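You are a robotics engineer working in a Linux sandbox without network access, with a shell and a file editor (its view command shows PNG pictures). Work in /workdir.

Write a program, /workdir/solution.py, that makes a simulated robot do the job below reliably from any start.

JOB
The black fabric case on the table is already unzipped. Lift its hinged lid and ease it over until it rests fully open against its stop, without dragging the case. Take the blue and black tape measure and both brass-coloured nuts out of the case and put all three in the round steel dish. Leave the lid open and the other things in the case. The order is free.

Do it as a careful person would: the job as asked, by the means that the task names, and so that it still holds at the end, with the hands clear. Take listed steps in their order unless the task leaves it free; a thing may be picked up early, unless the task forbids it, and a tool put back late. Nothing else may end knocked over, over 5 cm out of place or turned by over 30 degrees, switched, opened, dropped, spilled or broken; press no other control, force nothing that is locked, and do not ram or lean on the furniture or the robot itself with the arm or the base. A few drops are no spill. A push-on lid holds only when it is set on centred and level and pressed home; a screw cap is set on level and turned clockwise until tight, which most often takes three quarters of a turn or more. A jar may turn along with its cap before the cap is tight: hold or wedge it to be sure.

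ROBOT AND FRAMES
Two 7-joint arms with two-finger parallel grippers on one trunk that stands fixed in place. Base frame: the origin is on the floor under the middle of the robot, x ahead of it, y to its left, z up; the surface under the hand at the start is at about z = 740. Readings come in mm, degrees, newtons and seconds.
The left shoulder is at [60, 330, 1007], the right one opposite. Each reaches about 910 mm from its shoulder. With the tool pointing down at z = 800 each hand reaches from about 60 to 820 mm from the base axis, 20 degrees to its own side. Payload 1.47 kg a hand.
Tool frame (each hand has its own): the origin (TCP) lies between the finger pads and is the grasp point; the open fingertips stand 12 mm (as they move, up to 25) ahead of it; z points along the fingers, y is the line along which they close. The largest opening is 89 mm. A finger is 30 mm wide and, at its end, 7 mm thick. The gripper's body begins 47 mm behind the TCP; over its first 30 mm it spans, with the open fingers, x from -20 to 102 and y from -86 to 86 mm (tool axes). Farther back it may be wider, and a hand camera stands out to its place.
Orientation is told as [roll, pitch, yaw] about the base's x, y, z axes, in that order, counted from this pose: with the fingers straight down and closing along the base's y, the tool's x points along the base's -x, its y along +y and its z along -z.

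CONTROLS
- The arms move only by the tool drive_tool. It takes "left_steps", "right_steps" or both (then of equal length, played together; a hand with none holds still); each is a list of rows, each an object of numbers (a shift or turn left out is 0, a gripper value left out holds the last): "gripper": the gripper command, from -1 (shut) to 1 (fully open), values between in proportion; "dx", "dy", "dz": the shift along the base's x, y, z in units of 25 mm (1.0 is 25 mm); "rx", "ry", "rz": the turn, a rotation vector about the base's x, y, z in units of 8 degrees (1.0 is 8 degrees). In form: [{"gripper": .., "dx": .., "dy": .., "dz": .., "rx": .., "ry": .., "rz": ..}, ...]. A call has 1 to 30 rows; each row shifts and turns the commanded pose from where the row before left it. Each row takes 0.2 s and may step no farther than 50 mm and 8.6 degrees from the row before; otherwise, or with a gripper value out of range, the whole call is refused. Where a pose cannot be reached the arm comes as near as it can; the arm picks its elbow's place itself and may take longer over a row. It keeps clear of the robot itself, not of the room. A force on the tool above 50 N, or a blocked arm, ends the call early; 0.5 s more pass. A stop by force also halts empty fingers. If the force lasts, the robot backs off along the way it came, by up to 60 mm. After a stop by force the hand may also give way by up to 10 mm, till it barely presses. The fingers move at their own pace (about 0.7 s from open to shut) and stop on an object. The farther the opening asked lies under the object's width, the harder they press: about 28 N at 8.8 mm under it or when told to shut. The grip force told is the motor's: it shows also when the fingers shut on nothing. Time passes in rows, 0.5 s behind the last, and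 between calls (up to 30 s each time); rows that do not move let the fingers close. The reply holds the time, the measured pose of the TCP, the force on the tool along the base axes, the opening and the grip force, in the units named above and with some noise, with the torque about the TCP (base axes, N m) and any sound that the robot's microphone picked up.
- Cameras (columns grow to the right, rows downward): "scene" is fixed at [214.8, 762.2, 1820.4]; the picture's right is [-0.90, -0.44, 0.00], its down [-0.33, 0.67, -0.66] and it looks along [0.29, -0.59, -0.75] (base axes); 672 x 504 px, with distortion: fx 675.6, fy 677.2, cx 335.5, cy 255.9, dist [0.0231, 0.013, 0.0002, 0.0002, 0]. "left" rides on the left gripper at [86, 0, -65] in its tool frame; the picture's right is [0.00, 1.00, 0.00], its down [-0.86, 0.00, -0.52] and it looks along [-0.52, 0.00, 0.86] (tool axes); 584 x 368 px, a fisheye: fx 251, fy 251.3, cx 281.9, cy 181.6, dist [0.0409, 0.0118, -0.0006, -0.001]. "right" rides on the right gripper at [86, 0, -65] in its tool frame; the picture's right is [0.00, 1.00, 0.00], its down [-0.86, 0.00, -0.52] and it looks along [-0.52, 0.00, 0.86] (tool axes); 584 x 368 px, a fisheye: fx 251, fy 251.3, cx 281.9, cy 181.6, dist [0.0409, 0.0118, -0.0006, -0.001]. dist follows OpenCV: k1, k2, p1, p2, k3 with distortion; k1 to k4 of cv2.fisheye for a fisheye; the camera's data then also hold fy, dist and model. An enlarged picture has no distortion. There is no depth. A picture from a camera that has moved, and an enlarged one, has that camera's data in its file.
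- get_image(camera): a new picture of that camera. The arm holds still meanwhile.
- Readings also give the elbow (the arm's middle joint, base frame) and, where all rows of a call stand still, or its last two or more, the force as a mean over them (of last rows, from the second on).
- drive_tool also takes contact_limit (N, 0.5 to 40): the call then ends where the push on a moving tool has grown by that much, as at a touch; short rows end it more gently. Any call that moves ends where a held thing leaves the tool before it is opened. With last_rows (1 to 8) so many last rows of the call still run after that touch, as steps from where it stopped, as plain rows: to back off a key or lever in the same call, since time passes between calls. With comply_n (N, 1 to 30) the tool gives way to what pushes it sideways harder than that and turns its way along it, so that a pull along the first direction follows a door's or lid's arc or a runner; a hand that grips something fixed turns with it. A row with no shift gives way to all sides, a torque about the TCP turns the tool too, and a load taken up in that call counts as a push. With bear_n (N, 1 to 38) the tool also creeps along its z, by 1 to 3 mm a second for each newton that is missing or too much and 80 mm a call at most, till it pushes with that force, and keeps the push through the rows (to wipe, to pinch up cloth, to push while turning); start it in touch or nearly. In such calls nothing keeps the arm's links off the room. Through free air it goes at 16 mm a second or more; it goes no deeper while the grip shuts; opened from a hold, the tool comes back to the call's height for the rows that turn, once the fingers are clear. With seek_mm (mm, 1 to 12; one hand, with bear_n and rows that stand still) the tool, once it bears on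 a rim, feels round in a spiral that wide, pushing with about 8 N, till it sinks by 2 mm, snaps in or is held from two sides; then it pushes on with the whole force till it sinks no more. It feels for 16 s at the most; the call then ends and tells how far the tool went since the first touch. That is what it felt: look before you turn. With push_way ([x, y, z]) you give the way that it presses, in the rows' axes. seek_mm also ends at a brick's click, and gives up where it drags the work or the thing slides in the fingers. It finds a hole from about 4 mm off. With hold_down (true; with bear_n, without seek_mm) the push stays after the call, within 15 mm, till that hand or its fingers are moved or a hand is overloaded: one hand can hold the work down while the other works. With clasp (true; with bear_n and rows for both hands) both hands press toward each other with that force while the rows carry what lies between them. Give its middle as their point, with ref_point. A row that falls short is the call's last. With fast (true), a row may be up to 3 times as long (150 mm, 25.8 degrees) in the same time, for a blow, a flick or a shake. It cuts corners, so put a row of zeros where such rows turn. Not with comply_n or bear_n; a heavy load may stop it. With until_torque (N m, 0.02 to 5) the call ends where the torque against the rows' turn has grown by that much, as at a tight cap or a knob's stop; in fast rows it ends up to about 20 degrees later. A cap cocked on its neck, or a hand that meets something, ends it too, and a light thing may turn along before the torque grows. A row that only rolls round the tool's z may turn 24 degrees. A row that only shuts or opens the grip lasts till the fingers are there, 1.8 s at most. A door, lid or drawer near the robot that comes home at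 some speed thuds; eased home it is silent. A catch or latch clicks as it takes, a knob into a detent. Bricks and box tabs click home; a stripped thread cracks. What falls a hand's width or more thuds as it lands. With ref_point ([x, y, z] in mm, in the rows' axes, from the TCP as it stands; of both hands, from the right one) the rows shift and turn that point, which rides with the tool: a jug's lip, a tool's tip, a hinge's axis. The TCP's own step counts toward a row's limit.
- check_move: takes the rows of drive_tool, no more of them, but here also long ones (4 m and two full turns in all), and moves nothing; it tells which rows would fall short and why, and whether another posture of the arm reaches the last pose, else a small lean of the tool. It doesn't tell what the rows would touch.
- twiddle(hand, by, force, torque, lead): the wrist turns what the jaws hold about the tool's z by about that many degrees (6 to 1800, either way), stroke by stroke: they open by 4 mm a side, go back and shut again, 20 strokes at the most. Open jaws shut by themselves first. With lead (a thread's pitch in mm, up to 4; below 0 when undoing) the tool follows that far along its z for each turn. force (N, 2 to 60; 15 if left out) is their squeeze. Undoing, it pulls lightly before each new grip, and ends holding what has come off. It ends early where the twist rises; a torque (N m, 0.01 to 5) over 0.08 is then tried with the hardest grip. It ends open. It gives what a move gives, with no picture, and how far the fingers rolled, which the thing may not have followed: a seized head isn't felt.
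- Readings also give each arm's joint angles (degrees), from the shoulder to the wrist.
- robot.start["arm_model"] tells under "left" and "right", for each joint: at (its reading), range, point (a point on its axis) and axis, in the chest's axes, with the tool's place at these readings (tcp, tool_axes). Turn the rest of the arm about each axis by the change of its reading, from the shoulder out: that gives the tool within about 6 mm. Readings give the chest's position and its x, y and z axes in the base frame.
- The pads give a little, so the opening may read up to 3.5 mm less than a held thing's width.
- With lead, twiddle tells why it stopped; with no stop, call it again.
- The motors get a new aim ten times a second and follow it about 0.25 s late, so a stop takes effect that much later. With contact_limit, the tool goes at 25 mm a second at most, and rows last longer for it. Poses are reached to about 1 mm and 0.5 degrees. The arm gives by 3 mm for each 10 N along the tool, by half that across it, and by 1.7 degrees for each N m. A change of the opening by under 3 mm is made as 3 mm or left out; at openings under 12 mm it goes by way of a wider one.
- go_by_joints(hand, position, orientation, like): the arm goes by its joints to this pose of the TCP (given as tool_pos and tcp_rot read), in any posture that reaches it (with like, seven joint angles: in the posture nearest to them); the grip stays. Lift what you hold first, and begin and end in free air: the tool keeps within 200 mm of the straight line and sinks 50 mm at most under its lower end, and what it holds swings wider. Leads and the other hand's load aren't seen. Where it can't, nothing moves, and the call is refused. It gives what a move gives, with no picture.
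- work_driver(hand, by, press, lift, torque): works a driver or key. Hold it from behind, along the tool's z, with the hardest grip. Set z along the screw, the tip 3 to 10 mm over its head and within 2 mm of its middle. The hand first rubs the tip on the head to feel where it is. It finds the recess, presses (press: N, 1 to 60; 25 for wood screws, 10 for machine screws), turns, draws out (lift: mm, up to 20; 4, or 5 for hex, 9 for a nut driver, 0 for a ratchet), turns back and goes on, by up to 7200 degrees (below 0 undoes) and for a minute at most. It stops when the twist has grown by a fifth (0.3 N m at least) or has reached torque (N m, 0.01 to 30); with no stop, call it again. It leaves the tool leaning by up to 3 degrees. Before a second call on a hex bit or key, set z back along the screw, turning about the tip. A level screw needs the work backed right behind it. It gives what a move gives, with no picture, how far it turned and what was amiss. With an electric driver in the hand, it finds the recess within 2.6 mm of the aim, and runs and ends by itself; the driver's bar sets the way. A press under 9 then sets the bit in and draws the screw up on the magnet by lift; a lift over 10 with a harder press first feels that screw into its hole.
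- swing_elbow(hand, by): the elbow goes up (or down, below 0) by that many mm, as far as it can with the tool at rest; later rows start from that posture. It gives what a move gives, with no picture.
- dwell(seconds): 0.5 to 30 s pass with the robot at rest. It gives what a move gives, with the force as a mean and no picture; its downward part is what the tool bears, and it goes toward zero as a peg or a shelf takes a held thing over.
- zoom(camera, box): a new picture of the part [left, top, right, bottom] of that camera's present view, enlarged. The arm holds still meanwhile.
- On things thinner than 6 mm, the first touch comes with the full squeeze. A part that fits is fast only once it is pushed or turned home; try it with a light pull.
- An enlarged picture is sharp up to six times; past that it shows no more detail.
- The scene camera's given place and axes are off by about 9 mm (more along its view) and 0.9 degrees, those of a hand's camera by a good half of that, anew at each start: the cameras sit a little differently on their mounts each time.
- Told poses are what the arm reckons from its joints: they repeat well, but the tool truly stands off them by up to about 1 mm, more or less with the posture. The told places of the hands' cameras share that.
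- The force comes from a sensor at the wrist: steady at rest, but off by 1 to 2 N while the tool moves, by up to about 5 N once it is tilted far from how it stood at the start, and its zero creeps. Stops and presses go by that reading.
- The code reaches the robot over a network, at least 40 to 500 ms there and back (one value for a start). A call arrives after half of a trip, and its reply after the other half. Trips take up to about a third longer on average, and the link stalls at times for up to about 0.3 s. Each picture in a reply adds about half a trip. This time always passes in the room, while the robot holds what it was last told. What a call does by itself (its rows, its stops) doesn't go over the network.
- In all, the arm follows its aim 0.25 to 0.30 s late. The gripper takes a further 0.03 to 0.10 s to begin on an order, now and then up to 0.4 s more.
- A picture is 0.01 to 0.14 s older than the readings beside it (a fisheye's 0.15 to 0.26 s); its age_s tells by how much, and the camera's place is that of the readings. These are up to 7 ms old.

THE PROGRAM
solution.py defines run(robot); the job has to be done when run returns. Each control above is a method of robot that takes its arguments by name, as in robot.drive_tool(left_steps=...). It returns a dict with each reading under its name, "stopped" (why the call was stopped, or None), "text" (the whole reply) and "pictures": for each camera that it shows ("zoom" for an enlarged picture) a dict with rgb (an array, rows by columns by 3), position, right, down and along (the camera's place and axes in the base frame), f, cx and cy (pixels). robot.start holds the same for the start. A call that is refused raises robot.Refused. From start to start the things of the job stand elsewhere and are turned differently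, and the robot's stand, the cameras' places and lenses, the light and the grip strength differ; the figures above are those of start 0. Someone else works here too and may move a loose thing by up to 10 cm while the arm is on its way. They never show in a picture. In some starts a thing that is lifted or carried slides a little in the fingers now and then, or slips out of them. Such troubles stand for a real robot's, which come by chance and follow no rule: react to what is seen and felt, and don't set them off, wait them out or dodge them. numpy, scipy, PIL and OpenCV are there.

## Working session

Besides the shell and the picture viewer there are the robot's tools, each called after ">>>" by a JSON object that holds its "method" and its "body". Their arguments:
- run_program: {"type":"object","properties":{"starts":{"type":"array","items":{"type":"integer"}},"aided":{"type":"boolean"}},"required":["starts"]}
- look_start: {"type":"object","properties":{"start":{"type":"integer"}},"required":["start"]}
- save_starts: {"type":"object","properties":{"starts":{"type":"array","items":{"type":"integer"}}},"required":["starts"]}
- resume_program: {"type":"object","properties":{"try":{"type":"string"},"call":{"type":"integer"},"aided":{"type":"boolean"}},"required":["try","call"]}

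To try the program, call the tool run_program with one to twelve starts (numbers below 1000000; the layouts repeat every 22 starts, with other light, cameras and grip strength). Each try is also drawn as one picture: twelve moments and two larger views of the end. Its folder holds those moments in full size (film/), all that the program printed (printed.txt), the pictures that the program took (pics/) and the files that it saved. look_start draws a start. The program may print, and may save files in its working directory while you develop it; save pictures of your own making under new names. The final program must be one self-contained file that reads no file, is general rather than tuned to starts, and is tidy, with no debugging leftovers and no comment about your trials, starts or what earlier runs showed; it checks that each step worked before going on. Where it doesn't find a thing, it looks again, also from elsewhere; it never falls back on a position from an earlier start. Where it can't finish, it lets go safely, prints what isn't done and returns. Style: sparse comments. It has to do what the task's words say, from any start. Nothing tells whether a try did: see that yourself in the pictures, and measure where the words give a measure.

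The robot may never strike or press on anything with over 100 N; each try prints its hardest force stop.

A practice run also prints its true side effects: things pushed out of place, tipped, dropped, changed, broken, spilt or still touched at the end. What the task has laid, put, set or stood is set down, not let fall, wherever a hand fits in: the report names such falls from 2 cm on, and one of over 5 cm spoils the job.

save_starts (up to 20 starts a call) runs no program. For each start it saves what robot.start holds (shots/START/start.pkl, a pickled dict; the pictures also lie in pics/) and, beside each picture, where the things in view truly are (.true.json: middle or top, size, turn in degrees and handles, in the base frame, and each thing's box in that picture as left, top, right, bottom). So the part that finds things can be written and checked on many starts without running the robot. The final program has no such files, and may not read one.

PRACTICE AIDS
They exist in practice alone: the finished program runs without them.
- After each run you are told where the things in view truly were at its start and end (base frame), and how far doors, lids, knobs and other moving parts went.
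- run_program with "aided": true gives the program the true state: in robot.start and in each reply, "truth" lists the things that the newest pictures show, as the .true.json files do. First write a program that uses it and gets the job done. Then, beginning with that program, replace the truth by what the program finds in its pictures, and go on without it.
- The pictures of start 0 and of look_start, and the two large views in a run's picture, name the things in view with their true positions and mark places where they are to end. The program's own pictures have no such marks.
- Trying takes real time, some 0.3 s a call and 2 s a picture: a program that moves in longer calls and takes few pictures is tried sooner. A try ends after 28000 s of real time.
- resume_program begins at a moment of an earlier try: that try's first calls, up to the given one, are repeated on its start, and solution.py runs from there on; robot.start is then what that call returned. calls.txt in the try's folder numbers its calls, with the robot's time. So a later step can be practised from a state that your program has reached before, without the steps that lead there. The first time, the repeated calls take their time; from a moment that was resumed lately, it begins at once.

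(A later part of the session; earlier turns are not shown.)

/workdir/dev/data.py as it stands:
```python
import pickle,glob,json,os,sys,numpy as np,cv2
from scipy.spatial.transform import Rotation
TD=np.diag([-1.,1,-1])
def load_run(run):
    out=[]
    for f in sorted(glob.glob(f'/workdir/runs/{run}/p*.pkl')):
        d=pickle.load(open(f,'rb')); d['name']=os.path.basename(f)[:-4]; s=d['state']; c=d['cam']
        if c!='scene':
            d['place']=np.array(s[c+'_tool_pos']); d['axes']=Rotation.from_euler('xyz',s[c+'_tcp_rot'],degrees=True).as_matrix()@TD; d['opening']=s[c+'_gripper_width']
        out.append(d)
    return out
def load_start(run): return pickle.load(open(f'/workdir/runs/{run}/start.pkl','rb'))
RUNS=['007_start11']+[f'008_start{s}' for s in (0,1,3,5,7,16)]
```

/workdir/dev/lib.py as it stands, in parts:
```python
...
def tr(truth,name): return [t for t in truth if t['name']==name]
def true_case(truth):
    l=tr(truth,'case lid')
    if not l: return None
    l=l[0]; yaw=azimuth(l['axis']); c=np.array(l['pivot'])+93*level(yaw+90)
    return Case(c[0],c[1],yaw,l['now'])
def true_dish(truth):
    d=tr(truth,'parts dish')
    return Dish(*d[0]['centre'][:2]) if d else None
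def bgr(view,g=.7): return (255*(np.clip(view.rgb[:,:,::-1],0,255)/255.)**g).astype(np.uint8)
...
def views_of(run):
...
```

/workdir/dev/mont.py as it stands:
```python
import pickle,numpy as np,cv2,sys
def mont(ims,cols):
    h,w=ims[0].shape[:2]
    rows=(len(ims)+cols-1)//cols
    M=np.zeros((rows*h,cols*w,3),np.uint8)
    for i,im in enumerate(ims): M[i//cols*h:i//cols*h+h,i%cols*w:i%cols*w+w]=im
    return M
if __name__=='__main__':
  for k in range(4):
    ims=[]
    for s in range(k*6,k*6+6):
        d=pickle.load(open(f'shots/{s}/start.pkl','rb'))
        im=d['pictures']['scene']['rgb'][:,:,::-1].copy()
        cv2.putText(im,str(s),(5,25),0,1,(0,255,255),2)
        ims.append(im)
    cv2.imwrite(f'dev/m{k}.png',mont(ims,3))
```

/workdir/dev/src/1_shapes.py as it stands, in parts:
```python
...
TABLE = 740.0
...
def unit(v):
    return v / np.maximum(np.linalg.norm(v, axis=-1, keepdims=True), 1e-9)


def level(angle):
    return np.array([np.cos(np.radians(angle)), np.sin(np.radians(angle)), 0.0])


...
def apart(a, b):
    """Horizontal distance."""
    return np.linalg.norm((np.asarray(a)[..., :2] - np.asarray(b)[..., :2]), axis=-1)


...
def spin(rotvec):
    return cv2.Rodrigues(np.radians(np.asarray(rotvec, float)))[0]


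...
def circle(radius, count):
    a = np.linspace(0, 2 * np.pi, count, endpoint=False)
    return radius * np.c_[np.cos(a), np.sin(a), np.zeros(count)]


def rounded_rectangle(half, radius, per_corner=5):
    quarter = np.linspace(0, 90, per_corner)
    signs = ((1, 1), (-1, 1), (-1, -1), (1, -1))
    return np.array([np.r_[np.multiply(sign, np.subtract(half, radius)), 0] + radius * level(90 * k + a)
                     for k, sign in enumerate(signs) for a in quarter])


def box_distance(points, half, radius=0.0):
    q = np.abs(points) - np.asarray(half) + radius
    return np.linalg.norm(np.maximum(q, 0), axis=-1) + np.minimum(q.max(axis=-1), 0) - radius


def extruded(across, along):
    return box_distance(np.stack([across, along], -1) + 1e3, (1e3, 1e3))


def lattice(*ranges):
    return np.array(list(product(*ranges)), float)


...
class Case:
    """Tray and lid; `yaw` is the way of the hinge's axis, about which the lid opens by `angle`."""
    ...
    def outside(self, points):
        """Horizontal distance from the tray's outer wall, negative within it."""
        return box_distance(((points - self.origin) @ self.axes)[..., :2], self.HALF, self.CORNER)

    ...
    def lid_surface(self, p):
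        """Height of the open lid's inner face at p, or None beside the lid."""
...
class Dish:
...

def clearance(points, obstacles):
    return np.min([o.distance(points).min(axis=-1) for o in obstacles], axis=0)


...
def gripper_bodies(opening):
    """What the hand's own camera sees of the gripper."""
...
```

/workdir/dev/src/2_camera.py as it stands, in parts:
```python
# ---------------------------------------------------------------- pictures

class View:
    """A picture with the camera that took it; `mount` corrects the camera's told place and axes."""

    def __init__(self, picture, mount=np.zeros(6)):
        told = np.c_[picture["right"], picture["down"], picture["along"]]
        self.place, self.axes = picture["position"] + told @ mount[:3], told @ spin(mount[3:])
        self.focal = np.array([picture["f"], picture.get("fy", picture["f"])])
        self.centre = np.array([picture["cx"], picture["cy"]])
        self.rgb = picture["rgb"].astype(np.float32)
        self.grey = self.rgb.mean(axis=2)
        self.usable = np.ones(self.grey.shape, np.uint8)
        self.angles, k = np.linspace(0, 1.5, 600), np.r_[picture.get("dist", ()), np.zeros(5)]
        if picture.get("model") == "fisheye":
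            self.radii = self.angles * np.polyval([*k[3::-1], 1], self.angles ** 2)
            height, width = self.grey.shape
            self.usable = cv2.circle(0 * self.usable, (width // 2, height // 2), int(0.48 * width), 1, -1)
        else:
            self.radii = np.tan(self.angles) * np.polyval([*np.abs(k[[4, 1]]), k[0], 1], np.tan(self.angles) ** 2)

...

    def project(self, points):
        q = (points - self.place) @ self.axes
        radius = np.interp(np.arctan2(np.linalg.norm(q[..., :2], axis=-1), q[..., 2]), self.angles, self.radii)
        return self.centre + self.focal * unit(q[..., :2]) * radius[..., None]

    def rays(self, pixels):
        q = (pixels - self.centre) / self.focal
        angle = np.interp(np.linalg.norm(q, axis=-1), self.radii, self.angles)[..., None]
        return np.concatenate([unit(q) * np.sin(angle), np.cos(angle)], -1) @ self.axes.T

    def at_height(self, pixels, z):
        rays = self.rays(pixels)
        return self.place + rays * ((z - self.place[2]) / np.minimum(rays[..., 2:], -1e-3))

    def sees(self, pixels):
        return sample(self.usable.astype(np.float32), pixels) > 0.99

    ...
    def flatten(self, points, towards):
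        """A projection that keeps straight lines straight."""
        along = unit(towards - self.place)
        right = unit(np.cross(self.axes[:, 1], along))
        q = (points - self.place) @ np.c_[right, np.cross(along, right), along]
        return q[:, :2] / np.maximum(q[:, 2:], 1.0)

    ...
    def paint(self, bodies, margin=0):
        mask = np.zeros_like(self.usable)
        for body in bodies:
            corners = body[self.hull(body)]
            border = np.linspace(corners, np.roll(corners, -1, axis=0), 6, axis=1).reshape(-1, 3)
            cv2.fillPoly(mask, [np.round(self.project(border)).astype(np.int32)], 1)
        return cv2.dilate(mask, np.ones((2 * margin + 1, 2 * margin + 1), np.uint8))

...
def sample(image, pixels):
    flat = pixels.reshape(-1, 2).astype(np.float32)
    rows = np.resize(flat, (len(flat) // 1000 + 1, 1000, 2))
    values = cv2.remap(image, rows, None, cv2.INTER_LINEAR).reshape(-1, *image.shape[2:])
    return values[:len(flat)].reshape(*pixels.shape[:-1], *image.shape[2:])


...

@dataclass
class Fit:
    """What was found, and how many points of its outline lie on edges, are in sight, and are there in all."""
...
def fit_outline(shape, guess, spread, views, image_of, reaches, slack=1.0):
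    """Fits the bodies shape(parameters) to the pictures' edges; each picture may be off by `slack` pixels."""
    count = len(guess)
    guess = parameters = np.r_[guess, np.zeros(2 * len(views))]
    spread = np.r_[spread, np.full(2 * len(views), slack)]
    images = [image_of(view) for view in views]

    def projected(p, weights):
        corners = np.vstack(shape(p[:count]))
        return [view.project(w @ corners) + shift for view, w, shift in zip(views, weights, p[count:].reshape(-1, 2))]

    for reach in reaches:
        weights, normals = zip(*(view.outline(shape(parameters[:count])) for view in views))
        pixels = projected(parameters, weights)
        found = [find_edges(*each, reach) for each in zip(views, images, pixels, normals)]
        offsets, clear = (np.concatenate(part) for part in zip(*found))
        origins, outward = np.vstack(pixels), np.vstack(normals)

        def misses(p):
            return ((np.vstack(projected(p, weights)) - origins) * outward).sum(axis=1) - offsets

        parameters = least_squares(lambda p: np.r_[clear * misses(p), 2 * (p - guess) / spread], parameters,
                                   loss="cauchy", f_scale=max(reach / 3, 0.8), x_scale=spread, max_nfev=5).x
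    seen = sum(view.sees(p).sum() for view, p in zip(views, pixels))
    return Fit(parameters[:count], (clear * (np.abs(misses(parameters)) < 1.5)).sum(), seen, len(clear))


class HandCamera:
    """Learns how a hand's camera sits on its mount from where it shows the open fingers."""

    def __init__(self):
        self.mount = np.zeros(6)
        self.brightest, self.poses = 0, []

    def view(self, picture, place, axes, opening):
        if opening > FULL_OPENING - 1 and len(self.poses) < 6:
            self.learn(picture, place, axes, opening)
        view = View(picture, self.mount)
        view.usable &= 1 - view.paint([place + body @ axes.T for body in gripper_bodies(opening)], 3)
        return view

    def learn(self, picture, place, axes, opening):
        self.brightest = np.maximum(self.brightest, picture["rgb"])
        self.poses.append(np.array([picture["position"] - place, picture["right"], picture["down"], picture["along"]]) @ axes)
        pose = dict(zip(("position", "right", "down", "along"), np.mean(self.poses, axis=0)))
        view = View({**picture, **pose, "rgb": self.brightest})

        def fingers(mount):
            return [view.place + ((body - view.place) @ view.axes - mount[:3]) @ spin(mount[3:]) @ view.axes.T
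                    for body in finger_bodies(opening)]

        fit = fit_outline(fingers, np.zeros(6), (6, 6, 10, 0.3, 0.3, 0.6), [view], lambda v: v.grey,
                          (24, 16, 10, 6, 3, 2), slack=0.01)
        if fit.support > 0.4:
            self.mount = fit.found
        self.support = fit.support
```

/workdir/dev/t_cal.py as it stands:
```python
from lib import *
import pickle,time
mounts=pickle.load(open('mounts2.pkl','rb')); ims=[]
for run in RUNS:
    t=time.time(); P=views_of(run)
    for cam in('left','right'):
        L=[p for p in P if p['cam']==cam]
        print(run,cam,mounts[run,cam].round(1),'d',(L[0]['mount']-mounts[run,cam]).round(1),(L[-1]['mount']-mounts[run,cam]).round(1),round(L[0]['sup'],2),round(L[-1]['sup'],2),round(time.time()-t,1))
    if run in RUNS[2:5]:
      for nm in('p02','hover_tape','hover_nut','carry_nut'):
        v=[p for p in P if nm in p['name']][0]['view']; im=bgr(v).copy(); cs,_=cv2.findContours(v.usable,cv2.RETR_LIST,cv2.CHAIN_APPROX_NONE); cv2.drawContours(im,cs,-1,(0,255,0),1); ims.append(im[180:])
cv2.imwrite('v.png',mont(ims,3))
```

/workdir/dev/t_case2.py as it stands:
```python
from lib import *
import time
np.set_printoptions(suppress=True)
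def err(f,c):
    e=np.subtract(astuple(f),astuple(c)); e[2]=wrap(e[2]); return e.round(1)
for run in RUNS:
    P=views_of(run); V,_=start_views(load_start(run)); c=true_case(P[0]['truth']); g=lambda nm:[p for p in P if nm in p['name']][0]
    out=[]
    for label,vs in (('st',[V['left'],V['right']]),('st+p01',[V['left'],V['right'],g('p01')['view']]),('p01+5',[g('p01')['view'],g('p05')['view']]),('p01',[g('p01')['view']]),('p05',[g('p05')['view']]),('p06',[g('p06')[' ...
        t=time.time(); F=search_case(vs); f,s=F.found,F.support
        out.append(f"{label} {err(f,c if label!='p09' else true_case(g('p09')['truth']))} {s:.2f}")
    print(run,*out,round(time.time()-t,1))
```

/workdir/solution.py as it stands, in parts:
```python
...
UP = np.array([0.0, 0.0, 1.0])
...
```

```bash
cd /workdir/dev; python3 - <<'EOF'
s=open('src/2_camera.py').read()
a=s.index("        origins, outward = np.vstack(pixels)"); b=s.index('class HandCamera')
s=s[:a]+'''        slopes = np.array([((np.vstack(projected(parameters + nudge, weights)) - np.vstack(pixels)) * np.vstack(normals)).sum(axis=1)
                           for nudge in np.diag(spread / 100)]).T * 100
        step = np.zeros(len(guess))
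        for scale in np.array([1.0, 0.5, 0.3, 0.3]) * max(reach, 2.5):
            trusted = slopes.T * 0.1 * clear / (1 + ((slopes @ step - offsets) / scale) ** 2)
            step = np.linalg.solve(trusted @ slopes + np.eye(len(guess)), trusted @ offsets + (guess - parameters) / spread)
        parameters = parameters + step * spread
    seen = sum(view.sees(p).sum() for view, p in zip(views, pixels))
    return Fit(parameters[:count], (clear * (np.abs(slopes @ step - offsets) < 1.5)).sum(), seen, len(clear))


'''+s[b:]
s=s.replace("(6, 6, 10, 0.3, 0.3, 0.6)","(4, 4, 7, 0.2, 0.2, 0.5)")
open('src/2_camera.py','w').write(s)
EOF
python3 t_case2.py; python3 t_cal.py | cut -c1-200
```

```text
007_start11 st [-3.4  0.7  0.8 -0.9] 0.90 st+p01 [-0.3 -0.6  0.2 -0.6] 0.94 p01+5 [ 1.1  0.5  0.2 -1.1] 0.83 p01 [ 1.6 -1.2 -0.  -0.5] 0.98 p05 [ 0.4  1.4  0.  -2. ] 0.90 p06 [ 1.  -0.8  0.  -1.6] 0.90 p09 [  0.7  -0.1  -0.4 -68.2] 0.81 1.4
008_start0 st [ 3.  -2.  -0.  -0.9] 0.97 st+p01 [ 2.1  0.1 -0.2 -0.2] 0.95 p01+5 [ 2.1  0.5  0.  -0.8] 0.92 p01 [ 1.9  0.9 -0.3 -0.1] 0.97 p05 [ 2.3 -0.1  0.1 -1.6] 0.85 p06 [ 0.9 -1.   0.  -1.5] 0.92 p09 [ 0.9  1.4 -0.2  0.6] 0.77 1.7
008_start1 st [-7.7 -0.3  0.7 -0.1] 0.84 st+p01 [-0.1 -2.1 -0.3 -0.2] 0.86 p01+5 [ 2.5  1.3 -0.1 -0.3] 0.88 p01 [ 1.6 -2.6 -0.4 -0.2] 0.97 p05 [ 3.9  4.5  0.2 -0.8] 0.93 p06 [ 3.1  0.2  0.2 -1.2] 0.91 p09 [ 1.4 -1.2 -0.1 -0.9] 0.80 1.6
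008_start3 st [-5.4 -4.3  0.5 -1.8] 0.87 st+p01 [ 2.7 -2.  -0.4 -0.7] 0.78 p01+5 [ 3.5  0.9 -0.1 -0.9] 0.93 p01 [ 6.1 -1.3 -0.6 -0.4] 0.97 p05 [ 2.3  2.3 -0.  -1.1] 0.94 p06 [ 1.7 -0.3 -0.  -1.1] 0.92 p09 [ 3.2 -0.5 -0.5 -0.3] 0.79 1.5
008_start5 st [ 1.6 -2.7  0.  -1. ] 0.96 st+p01 [ 1.4 -0.3  0.  -0.5] 0.94 p01+5 [ 0.3  2.2 -0.1 -0.6] 0.89 p01 [ 1.2  1.4  0.  -0.3] 0.96 p05 [-0.9  2.5 -0.2 -1.2] 0.84 p06 [-0.2  0.3 -0.1 -1. ] 0.92 p09 [  0.2   2.   -0.2 -61.5] 0.81 1.7
008_start7 st [ 2.5 -2.9  0.5 -1.5] 0.97 st+p01 [ 1.3 -1.3  0.2 -0.5] 0.95 p01+5 [ 1.1  0.4 -0.1 -0.7] 0.93 p01 [ 0.8 -0.7  0.1 -0.4] 0.95 p05 [ 1.6  1.3 -0.2 -1.1] 0.95 p06 [-1.9  1.9  0.1 -1. ] 0.90 p09 [-1.   2.1  0.2  0.3] 0.74 1.5
008_start16 st [ 1.5  1.3 -0.  -1.5] 0.95 st+p01 [ 2.7 -0.9  0.1 -0.4] 0.93 p01+5 [ 1.7 -0.1  0.2 -0.9] 0.90 p01 [-19.5 -59.5 -89.7  -4.9] 0.42 p05 [ 0.6  1.2 -0.  -1.5] 0.94 p06 [ 0.1 -1.2 -0.2 -1.4] 0.87 p09 [ 1.6 -1.4 -0.1 -1. ] 0.80 1.5
007_start11 left [ 2.2  1.9 -1.7 -0.2  0.1 -0.5] d [ 0.4  0.2 -0.3  0.1 -0.1  0.1] [ 0.4  0.4 -0.2  0.2 -0.1  0.1] 0.79 0.8 0.9
007_start11 right [-0.5  1.7  9.1 -0.3 -0.1 -0.3] d [-0.9  0.5  0.9  0.3  0.1  0.1] [-0.7  0.7  1.1  0.3  0.1  0. ] 0.8 0.82 0.9
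008_start0 left [-0.8 -1.2 -0.3 -0.2  0.7  0. ] d [ 1.7  0.5 -0.6  0.2 -0.6  0.1] [ 1.3  0.8 -0.3  0.2 -0.6  0.1] 0.81 0.82 0.8
008_start0 right [ 2.1  0.3  3.4  0.1 -0.2  0. ] d [-0.3 -0.8  0.5 -0.1  0.2 -0.1] [-1.1 -0.6  0.5 -0.1  0.2 -0.1] 0.79 0.8 0.8
008_start1 left [ 0.8 -1.5  1.6  0.   0.1 -0.2] d [ 0.7  0.2 -0.5 -0.  -0.1  0.1] [ 0.4 -0.1 -0.5 -0.  -0.1  0.1] 0.82 0.84 0.8
008_start1 right [-0.7  2.6 -4.5 -0.8  0.1  0.6] d [-0.1  1.   1.   0.8 -0.1 -0.3] [ 0.1  0.8  1.   0.8 -0.1 -0.2] 0.77 0.79 0.8
008_start3 left [-5.6 -0.3 -8.3 -1.   0.4 -0.2] d [ 1.4  1.8 -1.   1.  -0.4  0.2] [ 1.7  2.  -0.6  1.  -0.4  0.2] 0.82 0.83 0.8
008_start3 right [-1.7 -2.2  2.  -0.4  0.1 -0.1] d [ 0.1  0.6  0.8  0.4 -0.1  0. ] [ 0.3  1.1  1.1  0.4 -0.1  0. ] 0.81 0.81 0.8
008_start5 left [-1.8  0.2 -1.2  0.4  0.5  0.2] d [ 1.6 -0.3  0.1 -0.4 -0.5  0.1] [ 1.5 -0.7 -0.3 -0.4 -0.5  0.1] 0.8 0.8 0.8
008_start5 right [-4.2 -4.   2.7 -0.1  0.7 -0.4] d [ 2.3  0.5  1.1  0.1 -0.8  0.3] [ 2.4  0.1  0.9  0.1 -0.7  0.3] 0.79 0.81 0.8
008_start7 left [-6.1  4.4  2.9  0.1  0.3  0.4] d [ 0.8 -0.2  0.1 -0.1 -0.3 -0.1] [ 1.  -0.2  0.2 -0.1 -0.3 -0.1] 0.84 0.84 0.8
008_start7 right [  2.6  -1.4 -12.5   0.3   0.8   0.1] d [ 1.4 -0.1 -0.5 -0.3 -0.8 -0.1] [ 1.8 -0.2 -0.6 -0.3 -0.8 -0. ] 0.81 0.83 0.8
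008_start16 left [-0.5  3.9  3.8 -0.7 -0.3  0.2] d [-0.5  1.3 -1.1  0.7  0.3 -0. ] [ 0.   1.3 -0.7  0.7  0.4  0. ] 0.81 0.8 0.8
008_start16 right [-2.2 -1.1  2.2 -0.1  0.  -0.1] d [-0.2 -0.1  0.4  0.1 -0.1  0.1] [-0.2  0.2  0.6  0.1 -0.1  0.1] 0.8 0.8 0.8
```

```bash
cd /workdir/dev; cat >> lib.py <<'EOF'
def gt_views(run):
    import pickle
    M=pickle.load(open('/workdir/dev/mounts2.pkl','rb')); P=load_run(run)
    for p in P:
        v=p['view']=View(p['pic'],M[run,p['cam']]); v.usable&=1-v.paint([p['place']+b@p['axes'].T for b in gripper_bodies(p['opening'])],3)
    return P
EOF
cat > t_tape0.py <<'EOF'
from lib import *
ims=[]; S=5
def rect(v,o,a,b):
    s=np.arange(-45,45,1/S); X=o+s[None,:,None]*a-s[:,None,None]*b
    im=sample(bgr(v,.6).astype(np.float32),v.project(X)).astype(np.uint8)
    for k in range(-40,41,10):
        p=int((k+45)*S); cv2.line(im,(p,0),(p,8 if k else 450),(0,255,255),1); cv2.line(im,(0,p),(8 if k else 450,p),(0,255,255),1)
    return im
for run in ('008_start0','008_start5','008_start16'):
    P=gt_views(run); g=lambda nm:[p for p in P if nm in p['name']][0]
    t=tr(g('p10')['truth'],'tape measure')[0]; c=np.array(t['centre']); u=level(t['yaw']); n=level(t['yaw']+90)
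    ims+=[rect(g('p10')['view'],c+16*n,u,UP),rect(g('p11')['view'],c-16*n,u,UP),rect(g('p08')['view'],c-16*n,u,UP),rect(g('p09')['view'],c+30*UP,u,n)]
cv2.imwrite('v.png',mont(ims,4))
for x in g('p09')['truth']:
    if x['name'] in('tape measure','kit hex key','spoke key','magnet disc','axle nut'): print(x)
EOF
python3 t_tape0.py
```

```text
{'name': 'tape measure', 'centre': [785.0, 139.0, 776.0], 'size': [72.0, 32.0, 67.0], 'yaw': 10.0, 'tilt': 1, 'foot_top_z': [743.0, 810.0]}
{'name': 'axle nut', 'centre': [755.0, 176.0, 748.0], 'size': [22.0, 19.0, 11.0], 'yaw': -90.0, 'tilt': 0, 'foot_top_z': [743.0, 754.0]}
{'name': 'axle nut', 'centre': [761.0, 100.0, 748.0], 'size': [22.0, 19.0, 11.0], 'yaw': -70.0, 'tilt': 0, 'foot_top_z': [743.0, 754.0]}
{'name': 'kit hex key', 'centre': [690.0, 121.0, 745.0], 'size': [85.0, 33.0, 5.0], 'yaw': -70.0, 'tilt': 0, 'foot_top_z': [743.0, 748.0], 'handles': [[674.0, 124.0, 745.0]]}
{'name': 'spoke key', 'centre': [835.0, 111.0, 747.0], 'size': [38.0, 38.0, 9.0], 'yaw': -90.0, 'tilt': 0, 'foot_top_z': [743.0, 752.0]}
{'name': 'magnet disc', 'centre': [840.0, 187.0, 745.0], 'size': [60.0, 57.0, 5.0], 'yaw': -87.0, 'tilt': 0, 'foot_top_z': [743.0, 748.0]}
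```

View /workdir/dev/v.png

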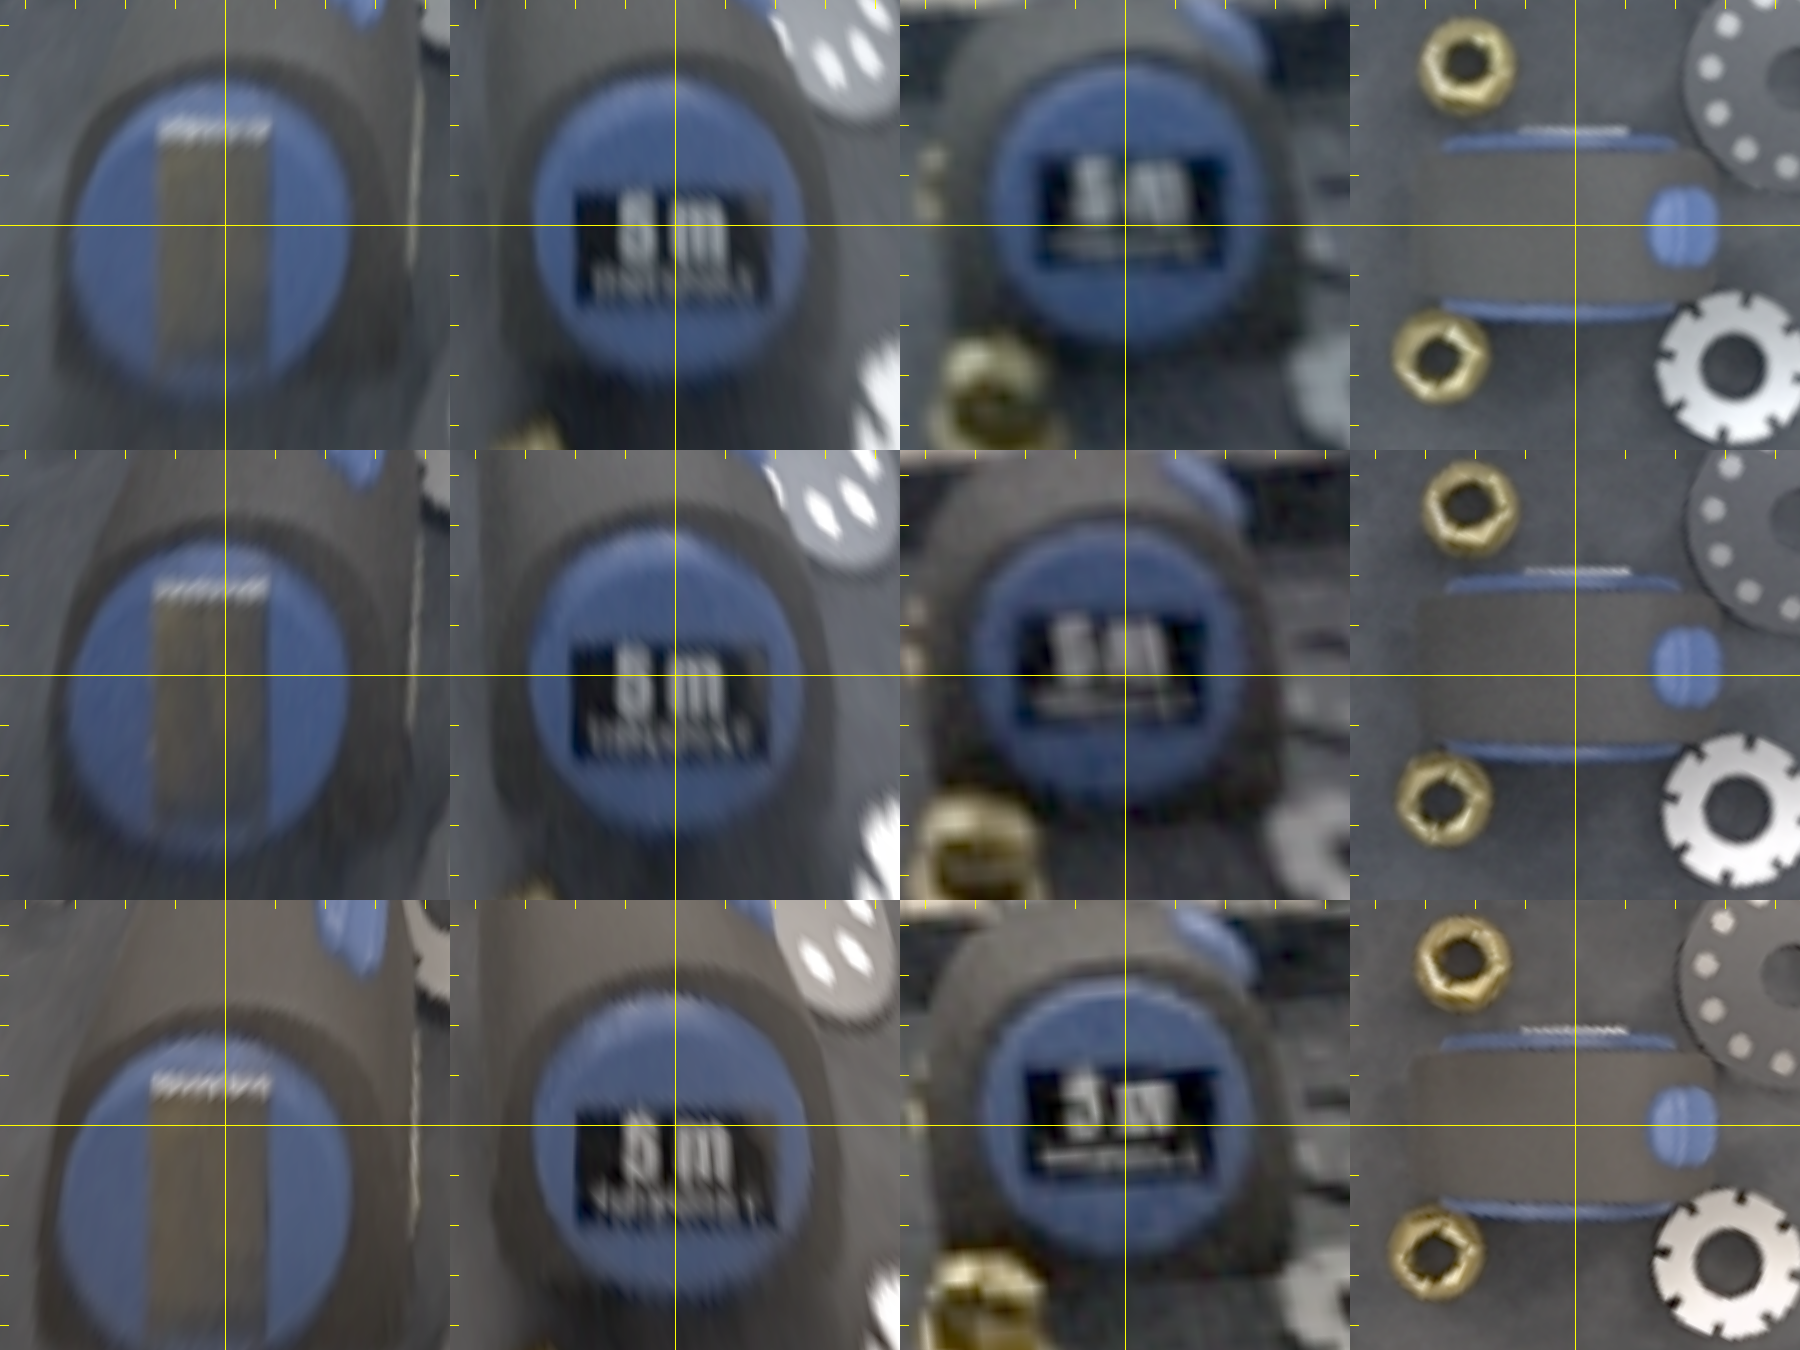

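```bash
cd /workdir/dev; python3 - <<'EOF'
s=open('src/1_shapes.py').read()
a=s.index('@dataclass\nclass Thing'); b=s.index('def clearance')
s=s[:a]+'''@dataclass(eq=False)
class Thing:
    """A nut or the tape measure; `axes` are the tape's front, its top and its label's normal, or end in a nut's bore."""
    kind: str
    centre: np.ndarray
    axes: np.ndarray

    HALVES = {"tape": np.array([36.0, 33.5, 16.0]), "nut": np.array([11.5, 11.5, 5.5])}
    ROUNDING = {"tape": (32.0, 5.0), "nut": (11.5, 11.5)}

    @property
    def half(self):
        return self.HALVES[self.kind]

    @property
    def on_edge(self):
        return abs(self.axes[2, 2]) < 0.7

    @property
    def bottom(self):
        return self.points()[:, 2].min()

    def points(self):
        upper, lower = (rounded_rectangle(self.half[:2], radius, 4) for radius in self.ROUNDING[self.kind])
        ring = np.vstack([upper[:8], lower[8:]])
        return self.centre + np.vstack([ring + s * self.half[2] * UP for s in (-1, 0, 1)]) @ self.axes.T

    def distance(self, points):
        q = (points - self.centre) @ self.axes
        radius = np.where(q[..., 1] > 0, *self.ROUNDING[self.kind])
        return extruded(box_distance(q[..., :2], self.half[:2], radius), np.abs(q[..., 2]) - self.half[2])


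def floor_height(p, case, dish):
    """Height of what a thing would lie on at p."""
    if dish and apart(p, dish.origin) < Dish.RIM_RADIUS - 5:
        return TABLE + Dish.FLOOR
    if case.outside(p) < 0:
        return TABLE + Case.FLOOR
    return case.lid_surface(p) or TABLE


'''+s[b:]
s=s.replace("    q = np.abs(points) - np.asarray(half) + radius\n","    q = np.abs(points) - np.asarray(half) + np.asarray(radius)[..., None]\n")
open('src/1_shapes.py','w').write(s)

s=open('src/2_camera.py').read()
s=s.replace('''`mount` corrects the camera's told place and axes."""

    def __init__(self, picture, mount=np.zeros(6)):''','''`mount` corrects the told place and axes, `tint` the colours."""

    def __init__(self, picture, mount=np.zeros(6), tint=1.0):''')
s=s.replace('self.rgb = picture["rgb"].astype(np.float32)','self.rgb = (picture["rgb"] / tint).astype(np.float32)')
s=s.replace('''    def project(self, points):''','''    def yellowness(self):
        r, g, b = cv2.split(cv2.GaussianBlur(self.rgb, (0, 0), 0.8))
        return (np.minimum(r, g) - b) / (np.maximum(r, g) + 12)

    def blueness(self):
        r, g, b = cv2.split(cv2.GaussianBlur(self.rgb, (0, 0), 0.6))
        return (b - np.maximum(r, 0.9 * g)) / (b + 25)

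    def cast(self):
        """The colour cast, judged by the table's wood."""
        pixels = self.project(lattice(np.arange(300, 1000, 10), np.arange(-500, 501, 10), (TABLE,)))
        colours = sample(self.rgb, pixels[self.sees(pixels)])
        colours = colours[(colours.max(axis=1) < 250) & (colours[:, 1] > 0.65 * np.percentile(self.grey, 85))]
        if len(colours) < 50:
            return np.ones(3)
        return np.clip(np.median(colours / colours[:, 1:2], axis=0) / WOOD, 0.88, 1.12)

    def project(self, points):''')
s=s.replace('''        self.mount = np.zeros(6)
''','''        self.mount, self.casts = np.zeros(6), []
''').replace("view = View(picture, self.mount)","view = View(picture, self.mount, np.median(self.casts or [1.0], axis=0))")
s=s.replace('''        self.brightest = np.maximum(''','''        self.casts.append(View(picture).cast())
        self.brightest = np.maximum(''')
s=s.replace('''pictures

class View''','''pictures

WOOD = np.array([1.08, 1.0, 0.895])


class View''')
open('src/2_camera.py','w').write(s)
EOF
cat > src/2_things.py <<'EOF'
# ---------------------------------------------------------------- finding the nuts and the tape measure

def blobs(mask, least):
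    count, labels, stats, _ = cv2.connectedComponentsWithStats(mask.astype(np.uint8))
    return [np.argwhere(labels == k)[:, ::-1] for k in range(1, count) if stats[k, cv2.CC_STAT_AREA] >= least]


def resting_place(view, pixel, lift, case, dish):
    """Where the pixel's ray comes within `lift` of what lies under it."""
    place = view.at_height(pixel, TABLE + 12 + lift)
    for _ in range(3):
        place = view.at_height(pixel, floor_height(place, case, dish) + lift)
    return place


def nuts_in(view, case, dish):
    """(nut, whether it shows whole) for each brass patch of a fitting size."""
    yellow, found = view.yellowness(), []
    for pixels in blobs((yellow > 0.21) & (view.usable > 0), 8):
        place = resting_place(view, pixels.mean(axis=0), 5.5, case, dish)
        shades = yellow[pixels[:, 1], pixels[:, 0]]
        distance = np.linalg.norm(place - view.place)
        if not 0.28 < np.percentile(shades, 80) < 0.52 or distance > 700:
            continue
        flat = distance * view.flatten(view.place + distance * view.rays(pixels), place)
        along = (flat - flat.mean(axis=0)) @ np.linalg.svd(flat - flat.mean(axis=0), full_matrices=False)[2][0]
        for part in (along < 0, along >= 0) if 32 < np.ptp(along) < 52 else (np.ones(len(flat), bool),):
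            narrow, wide = np.sort(cv2.minAreaRect(flat[part].astype(np.float32))[1]) + distance / view.focal[0]
            if 10 < wide < 31 and narrow > max(6, 0.3 * wide):
                moments = cv2.moments(cv2.convexHull(pixels[part].astype(np.float32)))
                middle = np.array([moments["m10"], moments["m01"]]) / max(moments["m00"], 1e-6)
                nut = Thing("nut", resting_place(view, middle, 5.5, case, dish), np.eye(3))
                found.append((nut, bool(wide > 18.5 and narrow > 12 and view.sees(view.project(nut.points())).mean() > 0.85)))
    return found


def tape_marks():
    """The tape measure's blue parts as small patches: places, normals scaled by area, and the side they lie on."""
    disc = lattice(np.arange(-26, 27, 4), np.arange(-26, 27, 4), (0,))
    disc = disc[np.linalg.norm(disc, axis=1) < 27]
    beside_label = disc[(np.abs(disc[:, 0]) > 20) | (np.abs(disc[:, 1] + 2) > 11)]
    beside_clip = disc[(np.abs(disc[:, 0]) > 11) | (np.abs(disc[:, 1] + 1) > 21)]
    marks = []
    for side, face in ((1, beside_label), (-1, beside_clip)):
        marks += [(p + 15.3 * side * UP, 16 * side * UP, side) for p in face]
        marks += [(27.3 * way + 14.5 * side * UP, 14 * way, side) for way in circle(1, 24)]
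    for angle, across in product((38, 44.5, 51, 57.5), (-6, -2, 2, 6)):
        marks.append((37.5 * level(angle) + across * UP, 16 * level(angle), 0))
    places, areas, sides = map(np.array, zip(*marks))
    return places - [1.5, 0, 0], areas, sides


class TapeFinder:
    """Fits the tape measure's blue parts to pictures by trying many poses and refining the best."""
    PLACES, AREAS, SIDES = tape_marks()
    STANCES = np.array([spin([90, 0, 0]), spin([90, 0, 0]) @ spin(90 * UP), spin([90, 0, 0]) @ spin(-90 * UP),
                        np.eye(3), spin([180, 0, 0])])

    def __init__(self, views):
        self.views = views
        self.blue = [np.clip((view.blueness() - 0.16) / 0.12, 0, 1) * view.usable for view in views]
        self.random = np.random.default_rng(0)

    def overlap(self, centres, axes, blur=0.7):
        """For each pose, the area of its blue parts that the pictures show as blue, and their area in sight."""
        places = centres[:, None] + self.PLACES @ axes.transpose(0, 2, 1)
        shown, area = 0, 0
        for view, blue in zip(self.views, self.blue):
            towards = unit(np.einsum("ni,nij->nj", view.place - centres, axes)[:, None] - self.PLACES)
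            facing = np.maximum((towards * self.AREAS).sum(axis=-1), 0) * (towards[..., 2] * self.SIDES > -0.15)
            both = sample(np.dstack([cv2.GaussianBlur(blue, (0, 0), blur), view.usable]).astype(np.float32), view.project(places))
            shown, area = shown + (facing * both[..., 0]).sum(axis=1), area + (facing * both[..., 1]).sum(axis=1)
        return shown, area

    def refine(self, centres, axes, floor, loose):
        """The best pose near the given ones, and its share of blue; a loose fit may also lean and rise."""
        shape = Thing("tape", np.zeros(3), np.eye(3)).points()
        for size in (8, 6, 4, 3, 2, 1.4, 1, 0.6, 0):
            shown, area = self.overlap(centres, axes, max(size / 4, 0.7))
            gap = centres[:, 2] + (axes[:, 2] @ shape.T).min(axis=1) - floor
            lean = 1 - np.abs(axes[:, 2]).max(axis=1)
            score = (shown - 0.4 * area) - len(self.views) * (4 * np.abs(gap) + 100 * np.sqrt(np.maximum(lean, 0)))
            best = np.argsort(-score)[:int(4 + 4 * size)]
            if size == 0:
                break
            pick = np.r_[best, self.random.choice(best, 260)]
            noise = self.random.normal(0, size, (len(pick), 6)) * [0.6, 0.6, 0.3, 1, 1, 1.5]
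            noise[:, 2:5] *= loose * (self.random.random((len(pick), 1)) < 0.5)
            noise[:len(best)] = 0
            centres = centres[pick] + noise[:, :3]
            axes = Rotation.from_rotvec(noise[:, 3:], degrees=True).as_matrix() @ axes[pick]
        k = best[0]
        return Thing("tape", centres[k], axes[k]), shown[k] / max(area[k], 250), shown[k]

    def track(self, tape):
        return self.refine(tape.centre[None], tape.axes[None], tape.bottom, False)

    def search(self, near, floor, count=1500):
        stances = self.STANCES[self.random.choice(5, count, p=(0.4, 0.1, 0.1, 0.2, 0.2))]
        axes = Rotation.from_rotvec(self.random.uniform(0, 2 * np.pi, (count, 1)) * UP).as_matrix() @ stances
        centres = at_height(near, floor) + self.random.normal(0, 14, (count, 3)) * [1, 1, 0]
        centres[:, 2] += np.abs(axes[:, 2]) @ Thing.HALVES["tape"]
        return self.refine(centres, axes, floor, True)


def blue_places(view, case, dish):
    """Places that show enough blue for the tape measure, the likeliest first."""
    groups = []
    for pixels in blobs((view.blueness() > 0.26) & (view.usable > 0), 12):
        place = resting_place(view, pixels.mean(axis=0), 40, case, dish)
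        area = len(pixels) * (np.linalg.norm(place - view.place) / view.focal[0]) ** 2
        if area < 4000 and np.linalg.norm(place - view.place) < 700:
            groups.append((area, place))
    places = []
    for _, place in sorted(groups, key=lambda group: -group[0]):
        close = [(area, other) for area, other in groups if apart(place, other) < 50]
        areas, others = zip(*close)
        if sum(areas) > 150 and all(apart(place, known) > 60 for known in places):
            places.append(np.average(others, axis=0, weights=areas))
    return places
EOF
cat > t_nut.py <<'EOF'
from lib import *
np.set_printoptions(suppress=True)
E={}
for run in RUNS:
    P=views_of(run); fp=[]; miss=[]
    print(run,'cast',P[-1]['view'].rgb[100,300]*0+(P[-1]['pic']['rgb'][100,300]/P[-1]['view'].rgb[100,300]).round(3))
    case=dish=None
    for p in P:
        case=true_case(p['truth']) or case; dish=true_dish(p['truth']) or dish
        if p['name']<'p09' or any(k in p['name'] for k in('lift_nut','carry_nut','set_nut')) or p['opening']<25: continue
        T=[np.array(t['centre']) for t in tr(p['truth'],'axle nut')]; F=nuts_in(p['view'],case,dish)
        for n,whole in F:
            d=[apart(n.centre,t) for t in T]
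            if d and min(d)<14: E.setdefault((p['name'][4:],whole),[]).append((n.centre-T[np.argmin(d)])@p['axes']*[1,1,0])
            else: fp.append((p['name'],n.centre.round().tolist(),whole))
        for t in T:
            if not any(apart(n.centre,t)<14 for n,_ in F): miss.append(p['name'])
    print('  FP',fp); print('  miss',miss)
for k in sorted(E): e=np.array(E[k]); print(k,len(e),e.mean(0).round(1),e.std(0).round(1),np.abs(e).max(0).round(1))
EOF
python3 t_nut.py
```

```text
007_start11 cast [0.985 1.    1.024]
  FP []
  miss ['p10_look', 'p14_down_tape', 'p16_carry_tape', 'p16_carry_tape', 'p17_set_tape', 'p17_set_tape', 'p18_done_tape', 'p18_done_tape', 'p31_done_nut', 'p32_look', 'p33_hover_nut', 'p34_down_nut', 'p40_look', 'p40_look']
008_start0 cast [0.951 1.    1.038]
  FP [('p10_look', [946.0, -259.0, 746.0], False)]
  miss ['p10_look', 'p14_down_tape', 'p14_down_tape', 'p15_down_tape', 'p16_lift_tape', 'p17_carry_tape', 'p17_carry_tape', 'p18_set_tape', 'p18_set_tape', 'p19_done_tape', 'p19_done_tape', 'p22_down_nut', 'p31_done_nut', 'p32_look', 'p33_hover_nut', 'p34_down_nut', 'p35_down_nut', 'p43_look', 'p43_look']
008_start1 cast [1.012 1.    1.002]
  FP [('p10_look', [949.0, -262.0, 746.0], False), ('p17_carry_tape', [749.0, 89.0, 748.0], False)]
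  miss ['p10_look', 'p14_down_tape', 'p14_down_tape', 'p15_down_tape', 'p16_lift_tape', 'p17_carry_tape', 'p17_carry_tape', 'p18_set_tape', 'p18_set_tape', 'p28_done_nut', 'p29_look', 'p30_hover_nut', 'p31_down_nut', 'p32_down_nut']
008_start3 cast [0.983 1.    1.018]
  FP [('p10_look', [955.0, -270.0, 746.0], False)]
  miss ['p10_look', 'p14_down_tape', 'p14_down_tape', 'p15_down_tape', 'p16_lift_tape', 'p17_carry_tape', 'p17_carry_tape', 'p18_set_tape', 'p18_set_tape', 'p19_done_tape', 'p19_done_tape', 'p28_done_nut', 'p29_look', 'p30_hover_nut', 'p31_down_nut', 'p32_down_nut', 'p38_look', 'p38_look']
008_start5 cast [0.986 1.    1.034]
  FP [('p10_look', [892.0, -259.0, 746.0], False), ('p31_done_nut', [951.0, 255.0, 746.0], False), ('p31_done_nut', [956.0, 286.0, 746.0], False), ('p31_done_nut', [956.0, 323.0, 746.0], True)]
  miss ['p10_look', 'p14_down_tape', 'p15_down_tape', 'p17_carry_tape', 'p17_carry_tape', 'p18_set_tape', 'p18_set_tape', 'p19_done_tape', 'p19_done_tape', 'p22_down_nut', 'p32_look', 'p33_hover_nut', 'p34_down_nut', 'p35_down_nut', 'p38_look', 'p39_hover_nut', 'p40_down_nut', 'p41_down_nut', 'p48_done_nut', 'p49_look', 'p49_look']
008_start7 cast [0.983 1.    1.025]
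  FP []
  miss ['p10_look', 'p14_down_tape', 'p14_down_tape', 'p15_down_tape', 'p16_lift_tape', 'p17_carry_tape', 'p17_carry_tape', 'p18_set_tape', 'p18_set_tape', 'p19_done_tape', 'p19_done_tape', 'p28_done_nut', 'p29_look', 'p30_hover_nut', 'p31_down_nut', 'p32_down_nut', 'p37_look', 'p37_look', 'p38_hover_nut', 'p39_down_nut', 'p40_down_nut', 'p46_look', 'p46_look']
008_start16 cast [1.063 1.    0.941]
  FP [('p11_look', [978.0, 222.0, 746.0], False), ('p37_done_nut', [466.0, 70.0, 759.0], True), ('p39_look', [466.0, 72.0, 759.0], True)]
  miss ['p10_look', 'p14_down_tape', 'p14_down_tape', 'p15_down_tape', 'p15_down_tape', 'p16_lift_tape', 'p17_carry_tape', 'p17_carry_tape', 'p18_set_tape', 'p18_set_tape', 'p19_done_tape', 'p19_done_tape', 'p28_done_nut', 'p30_hover_nut', 'p31_down_nut', 'p32_down_nut']
('done_nut', False) 2 [-2.3  2.4  0. ] [2.3 1.2 0. ] [4.5 3.7 0. ]
('done_nut', True) 19 [-0.2  0.3  0. ] [2.3 1.8 0. ] [6.9 6.  0. ]
('done_tape', True) 2 [0.9 6.4 0. ] [0.7 2.9 0. ] [1.6 9.3 0. ]
('down_nut', False) 1 [ 3.5 -5.6  0. ] [0. 0. 0.] [3.5 5.6 0. ]
('down_nut', True) 46 [ 0.9 -0.3  0. ] [1.7 0.9 0. ] [5.5 2.3 0. ]
('down_tape', False) 11 [ 4.6 -2.2  0. ] [2.4 3.5 0. ] [10.9  6.8  0. ]
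('down_tape', True) 10 [1.2 2.  0. ] [0.8 1.5 0. ] [2.7 4.1 0. ]
('hover_nut', True) 29 [ 1.  -0.6  0. ] [1.4 1.2 0. ] [3.6 3.5 0. ]
('hover_tape', True) 14 [1.5 0.7 0. ] [0.9 1.8 0. ] [3. 4. 0.]
('lift_tape', False) 6 [ 5.1 -2.6  0. ] [1.6 3.9 0. ] [8.5 6.1 0. ]
('lift_tape', True) 3 [2.6 0.1 0. ] [1.4 2.5 0. ] [4.3 3.6 0. ]
('look', False) 7 [0.1 0.8 0. ] [5.4 5.2 0. ] [8.7 9.  0. ]
('look', True) 75 [ 0.5 -0.6  0. ] [1.7 2.1 0. ] [6.2 8.8 0. ]
('lost', True) 2 [-0.2 -0.5  0. ] [1.1 0.3 0. ] [1.3 0.8 0. ]
```

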